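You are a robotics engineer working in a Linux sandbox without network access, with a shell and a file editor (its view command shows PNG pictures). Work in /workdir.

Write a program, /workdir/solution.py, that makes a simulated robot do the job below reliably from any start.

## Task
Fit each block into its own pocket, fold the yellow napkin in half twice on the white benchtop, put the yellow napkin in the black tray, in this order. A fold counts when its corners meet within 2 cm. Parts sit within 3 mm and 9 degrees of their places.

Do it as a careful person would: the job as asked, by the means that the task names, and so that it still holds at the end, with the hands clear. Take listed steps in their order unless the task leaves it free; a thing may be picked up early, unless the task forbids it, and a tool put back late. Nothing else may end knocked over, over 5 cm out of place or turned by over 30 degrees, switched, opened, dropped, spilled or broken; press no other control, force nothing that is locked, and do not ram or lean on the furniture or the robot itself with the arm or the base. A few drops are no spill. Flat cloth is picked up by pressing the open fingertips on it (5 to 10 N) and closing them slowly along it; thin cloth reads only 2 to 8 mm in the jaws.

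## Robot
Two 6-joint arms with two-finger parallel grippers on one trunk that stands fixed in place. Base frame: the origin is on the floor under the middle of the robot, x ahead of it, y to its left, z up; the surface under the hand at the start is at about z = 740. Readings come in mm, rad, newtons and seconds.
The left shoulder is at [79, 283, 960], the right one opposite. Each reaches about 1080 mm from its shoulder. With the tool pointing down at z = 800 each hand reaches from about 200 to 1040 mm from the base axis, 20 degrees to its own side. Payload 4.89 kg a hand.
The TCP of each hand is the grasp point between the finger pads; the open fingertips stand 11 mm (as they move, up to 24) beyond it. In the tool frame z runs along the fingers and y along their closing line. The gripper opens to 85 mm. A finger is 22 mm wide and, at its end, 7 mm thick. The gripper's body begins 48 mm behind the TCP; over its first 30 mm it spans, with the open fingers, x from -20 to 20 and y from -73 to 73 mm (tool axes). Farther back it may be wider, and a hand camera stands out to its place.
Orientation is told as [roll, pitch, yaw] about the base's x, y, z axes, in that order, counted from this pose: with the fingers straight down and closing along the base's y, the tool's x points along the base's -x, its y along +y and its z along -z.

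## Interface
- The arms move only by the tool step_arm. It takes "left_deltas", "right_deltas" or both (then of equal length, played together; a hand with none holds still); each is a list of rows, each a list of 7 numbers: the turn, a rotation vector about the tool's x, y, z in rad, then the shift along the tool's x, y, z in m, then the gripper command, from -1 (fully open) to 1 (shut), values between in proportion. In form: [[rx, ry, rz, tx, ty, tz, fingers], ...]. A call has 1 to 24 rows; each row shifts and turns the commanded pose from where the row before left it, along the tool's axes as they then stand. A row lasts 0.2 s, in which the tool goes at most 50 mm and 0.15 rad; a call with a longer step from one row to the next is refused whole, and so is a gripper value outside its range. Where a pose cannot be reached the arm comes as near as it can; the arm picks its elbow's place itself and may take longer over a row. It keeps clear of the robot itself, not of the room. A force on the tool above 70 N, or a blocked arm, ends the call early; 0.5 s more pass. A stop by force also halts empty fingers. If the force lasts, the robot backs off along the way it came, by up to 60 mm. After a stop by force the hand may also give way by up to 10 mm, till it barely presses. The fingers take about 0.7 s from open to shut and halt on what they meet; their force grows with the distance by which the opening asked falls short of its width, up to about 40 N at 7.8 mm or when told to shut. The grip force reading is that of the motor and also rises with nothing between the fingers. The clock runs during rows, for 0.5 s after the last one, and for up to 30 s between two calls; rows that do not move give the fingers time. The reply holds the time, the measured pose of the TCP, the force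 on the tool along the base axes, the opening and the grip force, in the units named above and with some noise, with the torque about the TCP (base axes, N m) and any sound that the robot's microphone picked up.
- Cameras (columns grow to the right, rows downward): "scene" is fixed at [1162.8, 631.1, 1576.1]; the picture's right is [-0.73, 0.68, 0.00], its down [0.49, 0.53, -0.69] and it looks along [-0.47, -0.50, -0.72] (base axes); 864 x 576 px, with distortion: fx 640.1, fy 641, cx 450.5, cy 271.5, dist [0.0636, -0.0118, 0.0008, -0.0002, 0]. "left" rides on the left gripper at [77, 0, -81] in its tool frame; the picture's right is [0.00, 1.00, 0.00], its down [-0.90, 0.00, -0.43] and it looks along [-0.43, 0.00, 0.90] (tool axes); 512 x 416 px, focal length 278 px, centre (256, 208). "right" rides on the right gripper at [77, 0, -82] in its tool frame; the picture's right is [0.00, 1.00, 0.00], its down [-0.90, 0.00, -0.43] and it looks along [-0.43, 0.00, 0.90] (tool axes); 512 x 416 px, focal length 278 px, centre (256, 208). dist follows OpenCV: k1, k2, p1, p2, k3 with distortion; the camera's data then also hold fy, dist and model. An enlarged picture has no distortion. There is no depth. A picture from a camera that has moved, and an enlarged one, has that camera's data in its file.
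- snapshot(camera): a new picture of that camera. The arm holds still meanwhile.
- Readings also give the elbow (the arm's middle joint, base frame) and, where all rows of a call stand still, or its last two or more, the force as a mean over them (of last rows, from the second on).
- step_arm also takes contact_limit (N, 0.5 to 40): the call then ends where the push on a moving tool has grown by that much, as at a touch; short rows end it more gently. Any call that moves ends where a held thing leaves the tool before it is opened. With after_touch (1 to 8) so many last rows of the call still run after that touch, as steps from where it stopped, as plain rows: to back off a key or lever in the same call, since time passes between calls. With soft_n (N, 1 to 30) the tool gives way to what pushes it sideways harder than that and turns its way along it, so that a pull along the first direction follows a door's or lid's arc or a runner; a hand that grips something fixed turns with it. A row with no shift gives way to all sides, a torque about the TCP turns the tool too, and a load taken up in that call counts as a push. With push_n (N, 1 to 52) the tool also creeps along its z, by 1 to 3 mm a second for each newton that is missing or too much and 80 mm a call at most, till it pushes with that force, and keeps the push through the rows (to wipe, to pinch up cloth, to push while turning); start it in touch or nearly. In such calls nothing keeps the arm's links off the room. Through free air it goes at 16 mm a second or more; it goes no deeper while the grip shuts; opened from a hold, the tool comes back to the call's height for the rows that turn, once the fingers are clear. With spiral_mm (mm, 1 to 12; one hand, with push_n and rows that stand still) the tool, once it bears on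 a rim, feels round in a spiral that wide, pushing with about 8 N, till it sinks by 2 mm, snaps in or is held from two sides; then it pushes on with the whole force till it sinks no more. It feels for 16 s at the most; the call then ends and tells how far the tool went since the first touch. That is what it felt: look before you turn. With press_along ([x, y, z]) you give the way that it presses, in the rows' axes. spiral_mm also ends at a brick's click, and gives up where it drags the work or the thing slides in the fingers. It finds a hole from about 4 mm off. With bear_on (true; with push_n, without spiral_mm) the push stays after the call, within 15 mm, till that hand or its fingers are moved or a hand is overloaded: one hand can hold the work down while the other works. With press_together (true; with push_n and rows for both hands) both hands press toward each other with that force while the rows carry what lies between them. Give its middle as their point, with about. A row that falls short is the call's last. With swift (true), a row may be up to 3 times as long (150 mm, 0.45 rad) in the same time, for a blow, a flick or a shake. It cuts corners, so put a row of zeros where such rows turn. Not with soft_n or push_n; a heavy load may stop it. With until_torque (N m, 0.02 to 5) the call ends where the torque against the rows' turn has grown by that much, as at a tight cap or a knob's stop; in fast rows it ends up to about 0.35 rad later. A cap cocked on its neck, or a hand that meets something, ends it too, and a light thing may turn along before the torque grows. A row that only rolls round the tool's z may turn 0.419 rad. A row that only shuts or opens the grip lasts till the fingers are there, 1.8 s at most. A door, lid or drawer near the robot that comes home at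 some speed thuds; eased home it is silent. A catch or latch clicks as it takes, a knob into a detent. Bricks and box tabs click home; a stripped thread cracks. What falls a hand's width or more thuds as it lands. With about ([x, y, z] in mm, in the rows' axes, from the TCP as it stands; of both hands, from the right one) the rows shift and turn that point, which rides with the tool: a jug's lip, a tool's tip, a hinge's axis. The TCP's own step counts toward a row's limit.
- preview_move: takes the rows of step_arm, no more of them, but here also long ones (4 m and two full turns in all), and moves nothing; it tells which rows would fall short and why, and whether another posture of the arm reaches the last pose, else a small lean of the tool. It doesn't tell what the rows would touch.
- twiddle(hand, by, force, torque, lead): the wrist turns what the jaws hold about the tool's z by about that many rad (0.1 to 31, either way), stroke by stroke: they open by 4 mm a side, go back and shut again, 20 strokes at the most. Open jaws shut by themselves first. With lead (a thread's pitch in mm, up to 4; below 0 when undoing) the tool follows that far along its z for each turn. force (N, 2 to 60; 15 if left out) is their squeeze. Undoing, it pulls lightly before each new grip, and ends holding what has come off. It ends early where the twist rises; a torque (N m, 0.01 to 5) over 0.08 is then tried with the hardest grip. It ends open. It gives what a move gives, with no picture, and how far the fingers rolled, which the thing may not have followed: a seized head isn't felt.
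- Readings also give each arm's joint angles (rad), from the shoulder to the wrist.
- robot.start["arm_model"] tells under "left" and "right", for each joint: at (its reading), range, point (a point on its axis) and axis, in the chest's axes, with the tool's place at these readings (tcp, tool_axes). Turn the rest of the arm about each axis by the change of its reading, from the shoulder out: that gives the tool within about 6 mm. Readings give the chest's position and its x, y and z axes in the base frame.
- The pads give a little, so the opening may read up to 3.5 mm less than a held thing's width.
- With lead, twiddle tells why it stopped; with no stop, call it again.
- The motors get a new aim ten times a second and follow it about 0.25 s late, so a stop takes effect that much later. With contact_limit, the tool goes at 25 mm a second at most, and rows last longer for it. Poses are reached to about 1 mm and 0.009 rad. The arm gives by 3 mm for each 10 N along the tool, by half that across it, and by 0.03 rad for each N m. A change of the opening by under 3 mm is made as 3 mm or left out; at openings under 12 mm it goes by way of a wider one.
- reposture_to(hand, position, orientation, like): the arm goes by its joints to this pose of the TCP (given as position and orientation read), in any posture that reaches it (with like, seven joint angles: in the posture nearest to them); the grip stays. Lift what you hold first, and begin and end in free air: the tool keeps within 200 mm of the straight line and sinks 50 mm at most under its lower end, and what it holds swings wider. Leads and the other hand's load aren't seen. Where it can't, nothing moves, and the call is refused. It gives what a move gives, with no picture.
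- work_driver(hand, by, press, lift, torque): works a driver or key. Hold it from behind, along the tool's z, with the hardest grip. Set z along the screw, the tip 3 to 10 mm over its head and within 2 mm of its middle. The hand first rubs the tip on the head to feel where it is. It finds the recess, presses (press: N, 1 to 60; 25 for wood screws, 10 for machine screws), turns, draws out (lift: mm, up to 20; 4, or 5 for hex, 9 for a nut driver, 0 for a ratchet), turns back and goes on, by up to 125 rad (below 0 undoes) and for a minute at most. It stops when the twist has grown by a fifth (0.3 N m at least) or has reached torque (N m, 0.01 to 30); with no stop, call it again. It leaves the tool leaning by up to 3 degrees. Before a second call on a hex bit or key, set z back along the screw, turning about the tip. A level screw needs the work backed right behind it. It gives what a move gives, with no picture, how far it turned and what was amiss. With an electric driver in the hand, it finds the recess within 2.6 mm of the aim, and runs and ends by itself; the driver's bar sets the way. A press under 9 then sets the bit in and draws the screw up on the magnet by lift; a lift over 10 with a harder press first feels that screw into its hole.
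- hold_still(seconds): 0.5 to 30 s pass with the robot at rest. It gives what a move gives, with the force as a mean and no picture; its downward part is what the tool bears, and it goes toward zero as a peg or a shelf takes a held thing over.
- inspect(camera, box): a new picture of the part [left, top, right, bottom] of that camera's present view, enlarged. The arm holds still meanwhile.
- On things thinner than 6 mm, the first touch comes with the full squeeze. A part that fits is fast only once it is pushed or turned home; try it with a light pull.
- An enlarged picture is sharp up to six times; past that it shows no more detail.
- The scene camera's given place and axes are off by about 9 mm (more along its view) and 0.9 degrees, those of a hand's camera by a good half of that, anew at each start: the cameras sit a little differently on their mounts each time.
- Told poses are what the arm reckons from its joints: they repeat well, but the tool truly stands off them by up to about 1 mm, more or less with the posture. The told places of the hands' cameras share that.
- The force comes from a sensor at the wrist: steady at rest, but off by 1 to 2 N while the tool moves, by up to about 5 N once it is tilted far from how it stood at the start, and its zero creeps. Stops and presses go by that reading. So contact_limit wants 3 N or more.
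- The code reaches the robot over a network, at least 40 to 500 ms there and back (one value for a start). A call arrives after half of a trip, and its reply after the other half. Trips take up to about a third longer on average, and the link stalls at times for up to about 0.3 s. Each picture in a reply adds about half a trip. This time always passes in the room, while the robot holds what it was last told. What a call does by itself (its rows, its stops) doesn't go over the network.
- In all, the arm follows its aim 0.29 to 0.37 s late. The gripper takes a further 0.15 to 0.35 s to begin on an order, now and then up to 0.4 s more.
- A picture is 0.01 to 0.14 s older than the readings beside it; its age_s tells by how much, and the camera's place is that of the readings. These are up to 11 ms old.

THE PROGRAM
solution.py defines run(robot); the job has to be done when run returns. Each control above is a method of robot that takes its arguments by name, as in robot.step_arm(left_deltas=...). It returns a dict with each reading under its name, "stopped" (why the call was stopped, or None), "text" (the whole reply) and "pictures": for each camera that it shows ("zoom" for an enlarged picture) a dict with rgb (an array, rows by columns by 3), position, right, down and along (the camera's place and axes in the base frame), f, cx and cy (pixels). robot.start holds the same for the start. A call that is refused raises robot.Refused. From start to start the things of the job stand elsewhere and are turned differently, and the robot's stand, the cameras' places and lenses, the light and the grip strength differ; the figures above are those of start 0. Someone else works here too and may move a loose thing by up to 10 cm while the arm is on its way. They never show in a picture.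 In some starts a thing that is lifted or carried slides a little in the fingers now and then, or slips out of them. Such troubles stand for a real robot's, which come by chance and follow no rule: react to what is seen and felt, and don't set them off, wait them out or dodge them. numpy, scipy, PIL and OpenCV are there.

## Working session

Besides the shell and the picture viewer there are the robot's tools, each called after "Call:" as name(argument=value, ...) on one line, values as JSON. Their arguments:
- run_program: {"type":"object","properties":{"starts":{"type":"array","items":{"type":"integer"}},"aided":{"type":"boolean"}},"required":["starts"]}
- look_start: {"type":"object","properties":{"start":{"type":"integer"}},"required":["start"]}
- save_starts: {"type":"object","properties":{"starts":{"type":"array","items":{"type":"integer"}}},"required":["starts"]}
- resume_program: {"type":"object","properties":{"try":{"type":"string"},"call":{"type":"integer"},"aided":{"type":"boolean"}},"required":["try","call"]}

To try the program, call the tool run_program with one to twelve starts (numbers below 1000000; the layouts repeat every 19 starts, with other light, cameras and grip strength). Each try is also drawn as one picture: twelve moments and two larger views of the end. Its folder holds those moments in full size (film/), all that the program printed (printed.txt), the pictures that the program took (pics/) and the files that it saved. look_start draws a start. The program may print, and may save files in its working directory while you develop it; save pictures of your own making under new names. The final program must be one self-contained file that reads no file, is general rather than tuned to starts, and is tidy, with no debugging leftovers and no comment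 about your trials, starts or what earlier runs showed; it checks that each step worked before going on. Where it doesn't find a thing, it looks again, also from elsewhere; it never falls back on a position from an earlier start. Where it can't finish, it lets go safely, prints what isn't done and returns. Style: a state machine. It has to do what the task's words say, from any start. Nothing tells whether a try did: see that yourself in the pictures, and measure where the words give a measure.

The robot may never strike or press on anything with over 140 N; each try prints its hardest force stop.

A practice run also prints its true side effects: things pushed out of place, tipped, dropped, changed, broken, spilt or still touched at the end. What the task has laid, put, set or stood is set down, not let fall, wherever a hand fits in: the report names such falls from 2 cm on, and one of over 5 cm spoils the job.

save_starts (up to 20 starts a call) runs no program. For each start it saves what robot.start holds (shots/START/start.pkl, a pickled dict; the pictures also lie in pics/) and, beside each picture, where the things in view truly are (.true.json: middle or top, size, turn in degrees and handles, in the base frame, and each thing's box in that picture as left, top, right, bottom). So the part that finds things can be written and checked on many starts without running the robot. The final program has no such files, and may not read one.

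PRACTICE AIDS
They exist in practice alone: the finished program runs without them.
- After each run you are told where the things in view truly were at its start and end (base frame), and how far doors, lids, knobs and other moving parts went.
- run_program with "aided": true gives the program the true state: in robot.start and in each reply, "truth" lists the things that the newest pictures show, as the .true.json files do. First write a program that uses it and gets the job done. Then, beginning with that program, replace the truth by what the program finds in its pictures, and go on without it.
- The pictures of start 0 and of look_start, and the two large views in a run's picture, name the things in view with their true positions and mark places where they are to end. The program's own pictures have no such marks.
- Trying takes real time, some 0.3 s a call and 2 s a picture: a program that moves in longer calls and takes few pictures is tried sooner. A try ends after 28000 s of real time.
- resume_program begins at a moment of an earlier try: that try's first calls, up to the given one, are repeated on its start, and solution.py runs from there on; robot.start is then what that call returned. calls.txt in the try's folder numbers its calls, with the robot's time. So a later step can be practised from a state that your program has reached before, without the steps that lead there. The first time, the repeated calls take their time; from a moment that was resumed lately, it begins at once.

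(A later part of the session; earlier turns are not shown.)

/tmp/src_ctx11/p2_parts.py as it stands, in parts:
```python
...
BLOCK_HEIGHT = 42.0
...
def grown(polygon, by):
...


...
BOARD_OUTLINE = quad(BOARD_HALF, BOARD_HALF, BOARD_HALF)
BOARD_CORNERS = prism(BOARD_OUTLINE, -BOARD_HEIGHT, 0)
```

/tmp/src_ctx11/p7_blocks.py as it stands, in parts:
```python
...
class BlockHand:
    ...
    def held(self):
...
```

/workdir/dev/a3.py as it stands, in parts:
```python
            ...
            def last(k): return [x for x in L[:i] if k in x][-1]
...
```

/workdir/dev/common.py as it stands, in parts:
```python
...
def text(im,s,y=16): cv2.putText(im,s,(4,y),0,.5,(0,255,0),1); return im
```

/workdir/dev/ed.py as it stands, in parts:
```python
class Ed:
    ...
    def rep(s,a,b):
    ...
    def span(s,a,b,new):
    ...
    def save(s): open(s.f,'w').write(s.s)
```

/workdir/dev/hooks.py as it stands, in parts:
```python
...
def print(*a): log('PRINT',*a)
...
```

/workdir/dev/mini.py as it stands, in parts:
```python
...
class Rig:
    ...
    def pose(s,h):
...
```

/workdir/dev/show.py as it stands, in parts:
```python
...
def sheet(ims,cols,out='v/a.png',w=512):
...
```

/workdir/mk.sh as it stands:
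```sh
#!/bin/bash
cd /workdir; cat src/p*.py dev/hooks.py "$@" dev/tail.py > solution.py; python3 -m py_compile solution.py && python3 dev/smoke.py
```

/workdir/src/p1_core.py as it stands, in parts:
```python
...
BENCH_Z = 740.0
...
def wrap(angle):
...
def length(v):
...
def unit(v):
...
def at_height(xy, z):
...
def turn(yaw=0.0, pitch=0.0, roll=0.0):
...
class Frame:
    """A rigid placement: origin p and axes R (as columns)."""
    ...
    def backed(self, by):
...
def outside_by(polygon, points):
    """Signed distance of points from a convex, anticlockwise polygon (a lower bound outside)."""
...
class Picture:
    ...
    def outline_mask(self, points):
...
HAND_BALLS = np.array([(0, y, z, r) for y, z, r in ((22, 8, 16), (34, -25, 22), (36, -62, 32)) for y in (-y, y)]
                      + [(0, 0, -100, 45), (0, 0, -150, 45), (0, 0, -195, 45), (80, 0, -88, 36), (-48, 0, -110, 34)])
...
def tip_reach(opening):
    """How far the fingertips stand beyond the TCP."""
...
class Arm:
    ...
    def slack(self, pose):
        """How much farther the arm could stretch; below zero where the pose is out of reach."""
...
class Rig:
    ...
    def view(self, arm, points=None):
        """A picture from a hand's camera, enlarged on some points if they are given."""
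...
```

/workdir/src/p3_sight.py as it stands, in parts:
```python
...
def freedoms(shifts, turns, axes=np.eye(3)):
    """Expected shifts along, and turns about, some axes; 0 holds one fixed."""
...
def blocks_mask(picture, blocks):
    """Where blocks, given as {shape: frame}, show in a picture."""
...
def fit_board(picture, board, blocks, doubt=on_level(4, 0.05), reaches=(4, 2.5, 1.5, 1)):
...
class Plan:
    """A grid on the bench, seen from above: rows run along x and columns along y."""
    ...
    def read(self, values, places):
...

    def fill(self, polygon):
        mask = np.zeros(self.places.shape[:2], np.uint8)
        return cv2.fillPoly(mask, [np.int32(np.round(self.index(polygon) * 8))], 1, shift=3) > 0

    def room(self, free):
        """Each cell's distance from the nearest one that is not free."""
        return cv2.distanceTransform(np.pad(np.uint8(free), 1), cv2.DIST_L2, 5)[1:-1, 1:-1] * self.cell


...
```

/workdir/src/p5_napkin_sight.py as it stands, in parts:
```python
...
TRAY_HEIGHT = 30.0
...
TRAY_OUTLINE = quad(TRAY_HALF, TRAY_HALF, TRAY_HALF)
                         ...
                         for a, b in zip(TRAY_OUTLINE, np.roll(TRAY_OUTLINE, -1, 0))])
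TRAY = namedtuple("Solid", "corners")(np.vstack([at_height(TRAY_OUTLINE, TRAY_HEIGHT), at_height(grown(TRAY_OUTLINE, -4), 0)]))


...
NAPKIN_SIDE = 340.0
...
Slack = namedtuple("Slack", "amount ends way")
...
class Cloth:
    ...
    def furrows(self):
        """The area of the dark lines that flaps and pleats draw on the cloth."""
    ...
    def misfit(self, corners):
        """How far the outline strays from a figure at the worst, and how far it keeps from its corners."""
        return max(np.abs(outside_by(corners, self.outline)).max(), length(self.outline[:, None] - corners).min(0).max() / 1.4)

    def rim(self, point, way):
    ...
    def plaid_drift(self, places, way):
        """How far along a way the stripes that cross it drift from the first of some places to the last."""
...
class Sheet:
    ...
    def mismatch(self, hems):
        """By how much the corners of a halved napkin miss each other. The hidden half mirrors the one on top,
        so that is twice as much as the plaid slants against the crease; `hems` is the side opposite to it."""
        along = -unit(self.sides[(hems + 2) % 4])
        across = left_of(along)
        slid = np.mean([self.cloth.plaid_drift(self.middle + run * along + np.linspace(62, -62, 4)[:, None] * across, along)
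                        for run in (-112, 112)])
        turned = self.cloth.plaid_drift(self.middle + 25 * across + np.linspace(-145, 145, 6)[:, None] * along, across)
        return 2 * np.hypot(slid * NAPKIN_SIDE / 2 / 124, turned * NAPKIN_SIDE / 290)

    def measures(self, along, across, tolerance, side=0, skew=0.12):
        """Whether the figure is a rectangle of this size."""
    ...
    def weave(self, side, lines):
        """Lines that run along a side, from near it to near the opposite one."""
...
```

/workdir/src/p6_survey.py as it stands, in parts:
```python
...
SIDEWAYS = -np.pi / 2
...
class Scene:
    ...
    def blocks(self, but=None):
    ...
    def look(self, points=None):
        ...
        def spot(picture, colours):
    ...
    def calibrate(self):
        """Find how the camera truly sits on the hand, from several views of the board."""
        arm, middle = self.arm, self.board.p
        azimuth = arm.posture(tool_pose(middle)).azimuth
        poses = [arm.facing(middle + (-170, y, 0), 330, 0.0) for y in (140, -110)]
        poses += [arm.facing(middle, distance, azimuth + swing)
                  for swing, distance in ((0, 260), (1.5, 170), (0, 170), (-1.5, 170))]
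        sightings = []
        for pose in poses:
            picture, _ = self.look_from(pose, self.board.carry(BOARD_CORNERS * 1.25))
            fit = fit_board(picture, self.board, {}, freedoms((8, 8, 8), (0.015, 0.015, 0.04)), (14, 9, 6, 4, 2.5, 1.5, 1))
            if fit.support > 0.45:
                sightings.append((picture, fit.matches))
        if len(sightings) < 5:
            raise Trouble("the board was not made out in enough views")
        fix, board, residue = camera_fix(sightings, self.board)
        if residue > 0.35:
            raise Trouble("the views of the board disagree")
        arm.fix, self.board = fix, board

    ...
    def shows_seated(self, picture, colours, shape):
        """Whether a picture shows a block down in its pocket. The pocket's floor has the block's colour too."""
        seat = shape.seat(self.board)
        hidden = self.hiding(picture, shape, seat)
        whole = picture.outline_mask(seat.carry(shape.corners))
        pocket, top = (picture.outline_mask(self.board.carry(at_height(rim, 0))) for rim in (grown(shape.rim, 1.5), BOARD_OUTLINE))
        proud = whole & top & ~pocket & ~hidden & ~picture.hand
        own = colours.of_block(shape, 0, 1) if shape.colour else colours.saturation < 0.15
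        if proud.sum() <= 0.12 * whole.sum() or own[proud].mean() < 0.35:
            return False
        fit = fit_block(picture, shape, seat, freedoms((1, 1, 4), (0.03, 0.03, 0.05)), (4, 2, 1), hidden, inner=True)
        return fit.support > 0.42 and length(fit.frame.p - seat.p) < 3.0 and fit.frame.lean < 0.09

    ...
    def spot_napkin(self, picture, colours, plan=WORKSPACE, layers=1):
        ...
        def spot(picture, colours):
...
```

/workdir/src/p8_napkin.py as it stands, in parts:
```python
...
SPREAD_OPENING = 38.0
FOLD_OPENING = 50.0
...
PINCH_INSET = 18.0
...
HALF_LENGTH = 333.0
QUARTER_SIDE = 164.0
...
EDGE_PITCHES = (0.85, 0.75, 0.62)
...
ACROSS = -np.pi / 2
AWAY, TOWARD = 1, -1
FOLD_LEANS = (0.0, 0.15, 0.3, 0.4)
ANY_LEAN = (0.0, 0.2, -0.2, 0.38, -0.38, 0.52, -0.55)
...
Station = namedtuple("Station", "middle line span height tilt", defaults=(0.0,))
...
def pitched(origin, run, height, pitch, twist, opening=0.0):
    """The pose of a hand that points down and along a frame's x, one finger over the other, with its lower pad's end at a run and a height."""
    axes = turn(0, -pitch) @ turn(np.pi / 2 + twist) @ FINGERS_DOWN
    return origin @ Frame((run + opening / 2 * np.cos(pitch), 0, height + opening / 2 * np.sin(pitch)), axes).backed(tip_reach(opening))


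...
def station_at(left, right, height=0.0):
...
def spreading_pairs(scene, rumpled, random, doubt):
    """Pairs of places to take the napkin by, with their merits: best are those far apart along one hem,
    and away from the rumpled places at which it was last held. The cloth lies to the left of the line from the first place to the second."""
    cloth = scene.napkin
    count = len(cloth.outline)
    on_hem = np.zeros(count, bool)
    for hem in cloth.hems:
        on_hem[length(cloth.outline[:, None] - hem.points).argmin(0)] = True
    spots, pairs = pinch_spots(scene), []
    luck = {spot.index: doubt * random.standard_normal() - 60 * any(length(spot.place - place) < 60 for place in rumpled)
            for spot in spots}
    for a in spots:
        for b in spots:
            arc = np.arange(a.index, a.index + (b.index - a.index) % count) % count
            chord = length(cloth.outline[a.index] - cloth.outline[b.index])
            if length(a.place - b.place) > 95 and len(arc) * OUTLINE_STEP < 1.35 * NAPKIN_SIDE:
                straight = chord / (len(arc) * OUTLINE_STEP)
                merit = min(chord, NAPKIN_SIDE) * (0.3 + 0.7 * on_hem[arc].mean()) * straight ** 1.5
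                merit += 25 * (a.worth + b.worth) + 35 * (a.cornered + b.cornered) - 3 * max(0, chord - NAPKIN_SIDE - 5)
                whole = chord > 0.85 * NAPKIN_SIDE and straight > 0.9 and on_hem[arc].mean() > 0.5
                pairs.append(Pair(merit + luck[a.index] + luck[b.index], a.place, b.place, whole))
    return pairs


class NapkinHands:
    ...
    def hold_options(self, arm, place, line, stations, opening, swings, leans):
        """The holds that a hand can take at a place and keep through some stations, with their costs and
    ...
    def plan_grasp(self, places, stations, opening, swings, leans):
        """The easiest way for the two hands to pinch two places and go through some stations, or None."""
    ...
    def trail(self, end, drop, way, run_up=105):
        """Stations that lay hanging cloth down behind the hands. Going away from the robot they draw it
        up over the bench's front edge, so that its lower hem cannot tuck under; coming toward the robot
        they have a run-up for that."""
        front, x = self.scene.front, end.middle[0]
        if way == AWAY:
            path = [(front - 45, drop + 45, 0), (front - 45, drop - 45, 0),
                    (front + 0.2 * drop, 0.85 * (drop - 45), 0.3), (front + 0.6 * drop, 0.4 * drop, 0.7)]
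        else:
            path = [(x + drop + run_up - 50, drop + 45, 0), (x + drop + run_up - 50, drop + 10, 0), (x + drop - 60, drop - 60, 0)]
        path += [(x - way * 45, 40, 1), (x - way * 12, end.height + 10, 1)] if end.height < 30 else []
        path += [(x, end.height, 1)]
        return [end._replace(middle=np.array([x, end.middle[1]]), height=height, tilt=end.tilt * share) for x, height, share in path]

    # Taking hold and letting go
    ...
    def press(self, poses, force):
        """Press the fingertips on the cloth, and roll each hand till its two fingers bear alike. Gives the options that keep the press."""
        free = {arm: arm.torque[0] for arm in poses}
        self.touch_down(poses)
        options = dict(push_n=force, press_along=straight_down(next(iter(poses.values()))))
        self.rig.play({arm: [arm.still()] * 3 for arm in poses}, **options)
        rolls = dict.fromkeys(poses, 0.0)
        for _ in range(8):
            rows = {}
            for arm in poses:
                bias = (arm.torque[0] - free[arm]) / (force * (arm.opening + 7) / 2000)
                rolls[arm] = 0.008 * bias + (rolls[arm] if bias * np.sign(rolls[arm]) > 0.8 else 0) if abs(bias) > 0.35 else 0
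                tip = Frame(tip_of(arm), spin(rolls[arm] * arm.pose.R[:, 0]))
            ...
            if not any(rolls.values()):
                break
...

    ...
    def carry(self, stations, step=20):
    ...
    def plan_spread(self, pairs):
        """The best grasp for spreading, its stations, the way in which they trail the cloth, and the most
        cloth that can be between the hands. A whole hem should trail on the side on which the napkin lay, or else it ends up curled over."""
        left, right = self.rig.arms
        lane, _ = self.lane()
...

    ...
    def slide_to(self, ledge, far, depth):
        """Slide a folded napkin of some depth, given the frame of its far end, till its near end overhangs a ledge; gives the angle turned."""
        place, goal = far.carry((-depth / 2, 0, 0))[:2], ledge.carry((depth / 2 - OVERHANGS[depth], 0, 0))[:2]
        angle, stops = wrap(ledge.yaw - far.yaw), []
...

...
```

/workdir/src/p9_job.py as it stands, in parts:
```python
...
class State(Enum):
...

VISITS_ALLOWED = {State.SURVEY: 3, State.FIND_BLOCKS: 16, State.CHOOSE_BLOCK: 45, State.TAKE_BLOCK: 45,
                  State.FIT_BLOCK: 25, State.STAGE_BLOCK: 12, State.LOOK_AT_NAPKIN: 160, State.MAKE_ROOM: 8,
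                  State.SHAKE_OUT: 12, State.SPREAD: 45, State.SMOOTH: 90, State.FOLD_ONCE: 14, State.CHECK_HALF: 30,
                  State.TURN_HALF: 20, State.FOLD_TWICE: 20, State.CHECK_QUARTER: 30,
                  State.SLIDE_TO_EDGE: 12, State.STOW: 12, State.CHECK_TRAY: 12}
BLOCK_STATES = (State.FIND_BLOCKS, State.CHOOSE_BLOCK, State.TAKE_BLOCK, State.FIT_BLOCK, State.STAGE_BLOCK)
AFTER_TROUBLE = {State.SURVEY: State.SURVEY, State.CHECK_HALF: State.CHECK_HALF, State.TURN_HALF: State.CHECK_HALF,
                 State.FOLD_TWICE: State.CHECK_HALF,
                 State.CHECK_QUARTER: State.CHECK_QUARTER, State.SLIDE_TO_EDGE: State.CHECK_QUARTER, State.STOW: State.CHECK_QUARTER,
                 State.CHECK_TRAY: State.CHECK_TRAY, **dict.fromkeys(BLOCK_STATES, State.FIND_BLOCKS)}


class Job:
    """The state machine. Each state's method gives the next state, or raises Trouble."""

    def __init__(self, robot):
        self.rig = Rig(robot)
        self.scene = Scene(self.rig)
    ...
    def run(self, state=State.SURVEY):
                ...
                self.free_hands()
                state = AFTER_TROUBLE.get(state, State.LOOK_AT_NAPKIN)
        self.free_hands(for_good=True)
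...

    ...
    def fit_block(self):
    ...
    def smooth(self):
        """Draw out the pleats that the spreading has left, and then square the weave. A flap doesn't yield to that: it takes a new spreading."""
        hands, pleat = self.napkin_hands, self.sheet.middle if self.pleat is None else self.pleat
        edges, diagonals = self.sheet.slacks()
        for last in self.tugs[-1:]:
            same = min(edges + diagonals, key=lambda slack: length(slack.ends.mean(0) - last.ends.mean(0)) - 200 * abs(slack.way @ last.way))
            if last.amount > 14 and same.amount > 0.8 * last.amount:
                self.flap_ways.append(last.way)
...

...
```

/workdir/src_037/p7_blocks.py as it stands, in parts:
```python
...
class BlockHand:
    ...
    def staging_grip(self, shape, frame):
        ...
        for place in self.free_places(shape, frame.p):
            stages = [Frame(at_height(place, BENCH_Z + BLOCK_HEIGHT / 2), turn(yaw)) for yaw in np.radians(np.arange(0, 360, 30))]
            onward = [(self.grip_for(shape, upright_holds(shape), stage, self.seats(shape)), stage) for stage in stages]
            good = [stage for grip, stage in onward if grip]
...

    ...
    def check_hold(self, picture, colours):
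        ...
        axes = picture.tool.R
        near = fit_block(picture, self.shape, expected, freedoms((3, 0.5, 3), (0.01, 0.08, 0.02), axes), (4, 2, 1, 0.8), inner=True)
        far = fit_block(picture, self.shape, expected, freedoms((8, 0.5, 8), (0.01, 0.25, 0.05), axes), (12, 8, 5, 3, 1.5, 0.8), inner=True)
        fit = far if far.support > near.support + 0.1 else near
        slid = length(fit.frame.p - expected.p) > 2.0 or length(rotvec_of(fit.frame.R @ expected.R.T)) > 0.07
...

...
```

```bash
cd /workdir && cp -r src /tmp/src_ctx12a && cat > /tmp/wrap.py <<'E'
import glob,textwrap
F={f.split('/')[-1][:2]:f for f in glob.glob('src/p*.py')}
L={k:open(f).read().split('\n') for k,f in F.items()}
def put(k,n,text):
    old=L[k][n-1]; ind=old[:len(old)-len(old.lstrip())]; assert len(old)>120,(k,n,old)
    L[k][n-1]='\n'.join(ind+l if l else l for l in text.split('\n'))
put('p1',288,'''hand = np.c_[pose.carry(HAND_BALLS[:, :3]), HAND_BALLS[:, 3]]
return np.vstack([hand, np.c_[links, np.repeat((56, 74), (8, 8))]])''')
put('p5',9,'''TRAY = namedtuple("Solid", "corners")(np.vstack([at_height(TRAY_OUTLINE, TRAY_HEIGHT),
                                                 at_height(grown(TRAY_OUTLINE, -4), 0)]))''')
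put('p5',39,'"""The x (axis 0) or y (axis 1) at which the white benchtop begins in a plan; None if that is not in view."""')
put('p5',193,'''return max(np.abs(outside_by(corners, self.outline)).max(),
           length(self.outline[:, None] - corners).min(0).max() / 1.4)''')
put('p5',221,'"""Places on a line from rim to rim, and the length of cloth up to each from the middle of a pale stripe."""')
put('p5',282,'''band = self.middle + np.linspace(62, -62, 4)[:, None] * across
slid = np.mean([self.cloth.plaid_drift(band + run * along, along) for run in (-112, 112)])''')
assert L['p5'][282].strip()=='for run in (-112, 112)])'; L['p5'][282]=None
put('p5',314,'"""By how much each edge, and each diagonal, is shorter than on a flat napkin, with places at its ends."""')
put('p5',323,'''ends = np.array([corner + inset, corner + line - inset])
diagonals.append(Slack((length(other) - length(line)) / np.sqrt(2), ends, unit(line)))''')
put('p6',86,'''fit = fit_board(picture, self.board, {}, freedoms((8, 8, 8), (0.015, 0.015, 0.04)),
                (14, 9, 6, 4, 2.5, 1.5, 1))''')
put('p6',122,'''nearer = {s: f for s, f in self.blocks(shape).items() if length(f.p - picture.camera.p) < distance}
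return blocks_mask(picture, nearer)''')
put('p6',129,'''pocket, top = (picture.outline_mask(self.board.carry(at_height(rim, 0)))
               for rim in (grown(shape.rim, 1.5), BOARD_OUTLINE))''')
put('p6',202,'''views = (430, SIDEWAYS, 50), (500, SIDEWAYS, 90), (470, 0.0, 70), (520, -0.8, 70)
for distance, yaw, ahead in (*views, (None, 0, 0)):''')
put('p6',206,'''plan = Plan(rough.middle - reach, rough.middle + reach, 1.25)
cloth = self.spot_napkin(*self.look(box), plan, layers)''')
put('p7',26,'''area = Plan((max(front + 70, 400), 20), (max(front + 260, 620), self.scene.board.p[1] + 200), 20.0)
places = area.places.reshape(-1, 2)''')
put('p7',41,'''stages = [Frame(at_height(place, BENCH_Z + BLOCK_HEIGHT / 2), turn(yaw))
          for yaw in np.radians(np.arange(0, 360, 30))]''')
put('p7',50,'"""Choose the next block and its grip. Far pockets come first, while the hand can lean over the near ones."""')
put('p7',104,'''near = fit_block(picture, self.shape, expected, freedoms((3, 0.5, 3), (0.01, 0.08, 0.02), axes),
                 (4, 2, 1, 0.8), inner=True)''')
put('p7',105,'''far = fit_block(picture, self.shape, expected, freedoms((8, 0.5, 8), (0.01, 0.25, 0.05), axes),
                (12, 8, 5, 3, 1.5, 0.8), inner=True)''')
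put('p7',124,'''both = np.vstack([scene.board.carry(BOARD_CORNERS), self.held().carry(shape.corners)])
picture, colours = scene.look(both)''')
put('p8',35,'''"""The pose of a hand that points down and along a frame's x, one finger over the other,
with its lower pad's end at a run and a height."""''')
put('p8',37,'''tip = np.array([run, 0, height]) + opening / 2 * np.array([np.cos(pitch), 0, np.sin(pitch)])
return origin @ Frame(tip, axes).backed(tip_reach(opening))''')
put('p8',41,'"""The opening and the poses with which the lower finger goes under cloth that droops over a ledge and lifts it."""')
put('p8',44,'''deepest = -5 - 12 * (EDGE_PITCHES[0] - pitch), -depth
path = (-45, 90), (-38, 10 - depth), (-26, -depth), deepest, (-9, -12), (-2, 10)''')
put('p8',83,'''and away from the rumpled places at which it was last held. The cloth lies to the left of the line
from the first place to the second."""''')
put('p8',90,'''luck = {spot.index: doubt * random.standard_normal() - 60 * any(length(spot.place - p) < 60 for p in rumpled)''')
put('p8',190,'''back = x + drop + run_up - 50
path = [(back, drop + 45, 0), (back, drop + 10, 0), (x + drop - 60, drop - 60, 0)]''')
put('p8',193,'''return [end._replace(middle=np.array([x, end.middle[1]]), height=height, tilt=end.tilt * share)
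        for x, height, share in path]''')
put('p8',228,'''"""Press the fingertips on the cloth, and roll each hand till its two fingers bear alike.
Gives the options that keep the press."""''')
put('p8',238,'''momentum = rolls[arm] if bias * np.sign(rolls[arm]) > 0.8 else 0
rolls[arm] = 0.008 * bias + momentum if abs(bias) > 0.35 else 0''')
put('p8',336,'"""Move the hands apart, to some distance at the most, till the cloth pulls; gives their distance."""')
put('p8',352,'''cloth that can be between the hands. A whole hem should trail on the side on which the napkin lay,
or else it ends up curled over."""''')
put('p8',363,'''run_ups = ((0, 105), (25, 40)) if way == TOWARD else ((0, 105),)
choices += [(merit - cost, places, inset, way, run_up, pair.whole) for cost, run_up in run_ups]''')
put('p8',365,'''middle = lane + (way * (NAPKIN_SIDE / 2 - inset - 9) - 9, 0)
end = Station(middle, ACROSS, NAPKIN_SIDE - 2 * PINCH_INSET, inset + 10)''')
put('p8',368,'''first = stations[0]
checked = [first._replace(span=narrow), first, end._replace(span=narrow), end._replace(height=5)]''')
put('p8',396,'''stations = [station_at(left, right, 99), station_at(left, right)]
grasp = self.plan_grasp(places, stations, 0.0, (0, 0.8, -0.8, 1.57, -1.57), ANY_LEAN)''')
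put('p8',398,'''cost = grasp.cost + abs(grasp.holds[puller].pitch) + 3 * (1 - reach) + 2 * backward + 5 * cramped
plans.append((cost, grasp, puller))''')
put('p8',422,'''places = dict(zip(self.rig.arms, (first, second)))
return self.plan_grasp(places, [stations[0], stations[-1]], FOLD_OPENING, (0,), FOLD_LEANS)''')
put('p8',462,'''"""Slide a folded napkin of some depth, given the frame of its far end, till its near end overhangs
a ledge; gives the angle turned."""''')
put('p8',486,'"""Take all layers of the folded napkin at their overhanging hems, and trail it down in the tray."""')
put('p8',521,'''path = (1, 470), (1, 430), (-0.6, 70), (-0.9, 40)
return [Station(middle + share * half, ACROSS, 0, height) for share, height in path]''')
put('p8',533,'''swings = 0, 0.8, -0.8, 1.57
options = self.hold_options(arm, place, ACROSS, stations, SPREAD_OPENING, swings, ANY_LEAN[:5])''')
put('p9',176,'''"""Draw out the pleats that the spreading has left, and then square the weave.
A flap doesn't yield to that: it takes a new spreading."""''')
put('p9',180,'''same = min(edges + diagonals, key=lambda slack: length(slack.ends.mean(0) - last.ends.mean(0))
           - 200 * abs(slack.way @ last.way))''')
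put('p9',207,'''lack = weave.lacks[:, int(not on_top)].max()
cost = grasp.cost + 0.2 * abs(wrap(grasp.line - ACROSS)) + 0.05 * lack''')
put('p9',224,'''sized = self.sheet.measures(HALF_LENGTH, QUARTER_SIDE + 1, (11 + patience, 7 + patience), hems)
neat = sized and self.sheet.misfit < 11''')
put('p9',284,'''sized = self.sheet.measures(QUARTER_SIDE + 3, QUARTER_SIDE + 3, 18, skew=0.2)
self.stowed = beyond < 5 and sized and cloth.furrows() < 250''')
for k,f in F.items(): open(f,'w').write('\n'.join(l for l in L[k] if l is not None))
exec(open('dev/ed.py').read())
e=Ed('p9')
e.span('VISITS_ALLOWED = {','class Job:','''VISITS_ALLOWED = {
    State.SURVEY: 3, State.FIND_BLOCKS: 16, State.CHOOSE_BLOCK: 45, State.TAKE_BLOCK: 45, State.FIT_BLOCK: 25,
    State.STAGE_BLOCK: 12, State.LOOK_AT_NAPKIN: 160, State.MAKE_ROOM: 8, State.SHAKE_OUT: 12, State.SPREAD: 45,
    State.SMOOTH: 90, State.FOLD_ONCE: 14, State.CHECK_HALF: 30, State.TURN_HALF: 20, State.FOLD_TWICE: 20,
    State.CHECK_QUARTER: 30, State.SLIDE_TO_EDGE: 12, State.STOW: 12, State.CHECK_TRAY: 12,
}
AFTER_TROUBLE = {state: fresh_look for fresh_look, states in (
    (State.SURVEY, ()),
    (State.FIND_BLOCKS, (State.CHOOSE_BLOCK, State.TAKE_BLOCK, State.FIT_BLOCK, State.STAGE_BLOCK)),
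    (State.LOOK_AT_NAPKIN, (State.MAKE_ROOM, State.SHAKE_OUT, State.SPREAD, State.SMOOTH, State.FOLD_ONCE)),
    (State.CHECK_HALF, (State.TURN_HALF, State.FOLD_TWICE)),
    (State.CHECK_QUARTER, (State.SLIDE_TO_EDGE, State.STOW)),
    (State.CHECK_TRAY, ()),
) for state in (fresh_look, *states)}


class Job:''')
e.rep("AFTER_TROUBLE.get(state, State.LOOK_AT_NAPKIN)","AFTER_TROUBLE[state]")
e.save()
e=Ed('p3'); e.span('    def fill(self, polygon):','    def room(self, free):','    def room(self, free):'); e.save()
E
cat dev/ed.py; python3 /tmp/wrap.py; awk 'length>120{print FILENAME":"FNR": "$0}' src/p*.py; diff -r /tmp/src_ctx12a src | grep -c '^>' ; sed -n 24,50p src/p9_job.py; grep -n "def room" -B4 -A3 src/p3_sight.py
```

```text
class Ed:
    def __init__(s,f): s.f='/workdir/src/'+[n for n in __import__('os').listdir('/workdir/src') if n.startswith(f)][0]; s.s=open(s.f).read()
    def rep(s,a,b):
        assert s.s.count(a)==1,(s.s.count(a),a); s.s=s.s.replace(a,b); return s
    def span(s,a,b,new):
        assert s.s.count(a)==1,(s.s.count(a),a); i=s.s.index(a); j=s.s.index(b,i+1) if b else len(s.s); s.s=s.s[:i]+new+s.s[j:]; return s
    def save(s): open(s.f,'w').write(s.s)
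101


VISITS_ALLOWED = {
    State.SURVEY: 3, State.FIND_BLOCKS: 16, State.CHOOSE_BLOCK: 45, State.TAKE_BLOCK: 45, State.FIT_BLOCK: 25,
    State.STAGE_BLOCK: 12, State.LOOK_AT_NAPKIN: 160, State.MAKE_ROOM: 8, State.SHAKE_OUT: 12, State.SPREAD: 45,
    State.SMOOTH: 90, State.FOLD_ONCE: 14, State.CHECK_HALF: 30, State.TURN_HALF: 20, State.FOLD_TWICE: 20,
    State.CHECK_QUARTER: 30, State.SLIDE_TO_EDGE: 12, State.STOW: 12, State.CHECK_TRAY: 12,
}
AFTER_TROUBLE = {state: fresh_look for fresh_look, states in (
    (State.SURVEY, ()),
    (State.FIND_BLOCKS, (State.CHOOSE_BLOCK, State.TAKE_BLOCK, State.FIT_BLOCK, State.STAGE_BLOCK)),
    (State.LOOK_AT_NAPKIN, (State.MAKE_ROOM, State.SHAKE_OUT, State.SPREAD, State.SMOOTH, State.FOLD_ONCE)),
    (State.CHECK_HALF, (State.TURN_HALF, State.FOLD_TWICE)),
    (State.CHECK_QUARTER, (State.SLIDE_TO_EDGE, State.STOW)),
    (State.CHECK_TRAY, ()),
) for state in (fresh_look, *states)}


class Job:class Job:
    """The state machine. Each state's method gives the next state, or raises Trouble."""

    def __init__(self, robot):
        self.rig = Rig(robot)
        self.scene = Scene(self.rig)
        self.block_hand = BlockHand(self.rig, self.scene)
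        self.napkin_hands = NapkinHands(self.rig, self.scene)
        self.random = np.random.default_rng(0)
239-
240-    def read(self, values, places):
241-        return sample(np.float32(values), self.index(places))
242-
243:    def room(self, free):    def room(self, free):
244-        """Each cell's distance from the nearest one that is not free."""
245-        return cv2.distanceTransform(np.pad(np.uint8(free), 1), cv2.DIST_L2, 5)[1:-1, 1:-1] * self.cell
246-
```

```bash
cd /workdir && sed -i 's/^class Job:class Job:/class Job:/' src/p9_job.py && sed -i 's/    def room(self, free):    def room(self, free):/    def room(self, free):/' src/p3_sight.py && ./mk.sh dev/b1.py && python3 - <<'E'
# undefined-name check
import ast,builtins,glob,symtable
s=''.join(open(f).read() for f in sorted(glob.glob('/workdir/src/p*.py')))
top=symtable.symtable(s,'x','exec'); G={x.get_name() for x in top.get_symbols() if x.is_assigned() or x.is_imported()}|set(dir(builtins))
def walk(t):
    for x in t.get_symbols():
        if x.is_global() and x.is_referenced() and x.get_name() not in G: print('UNDEF',t.get_name(),x.get_name())
        if t.get_type()=='function' and x.is_local() and not x.is_referenced() and not x.is_parameter() and x.get_name()!='_' and not any(x.get_name() in [y.get_name() for y in c.get_symbols()] for c in t.get_children()): print('unused',t.get_name(),x.get_name())
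    for c in t.get_children(): walk(c)
walk(top)
E
```

```text
smoke ok
unused between first
unused between last
unused play first
unused plan_rows fractions
unused clear_way here
unused travel_both beside
unused travel_both first
unused blobs labels
unused match_edges width
unused gaps fix
unused gaps moved
unused spot_board wood
unused spot_board radius
unused resampled run
unused stretches labels
unused __init__ pale
unused mismatch band
unused calibrate azimuth
unused hiding distance
unused check_pockets colours
unused find_blocks enough
unused staging_grip place
unused lift_to height
unused lift_to turning
unused lane x
unused turning_place front
unused together pitch
unused pinch poses
unused paths poses
unused plan_spread merit
unused spread span
unused slide_to past_tray
unused fold_over twist
unused stow lined_up
unused lone_trail middle
unused lone_trail half
```

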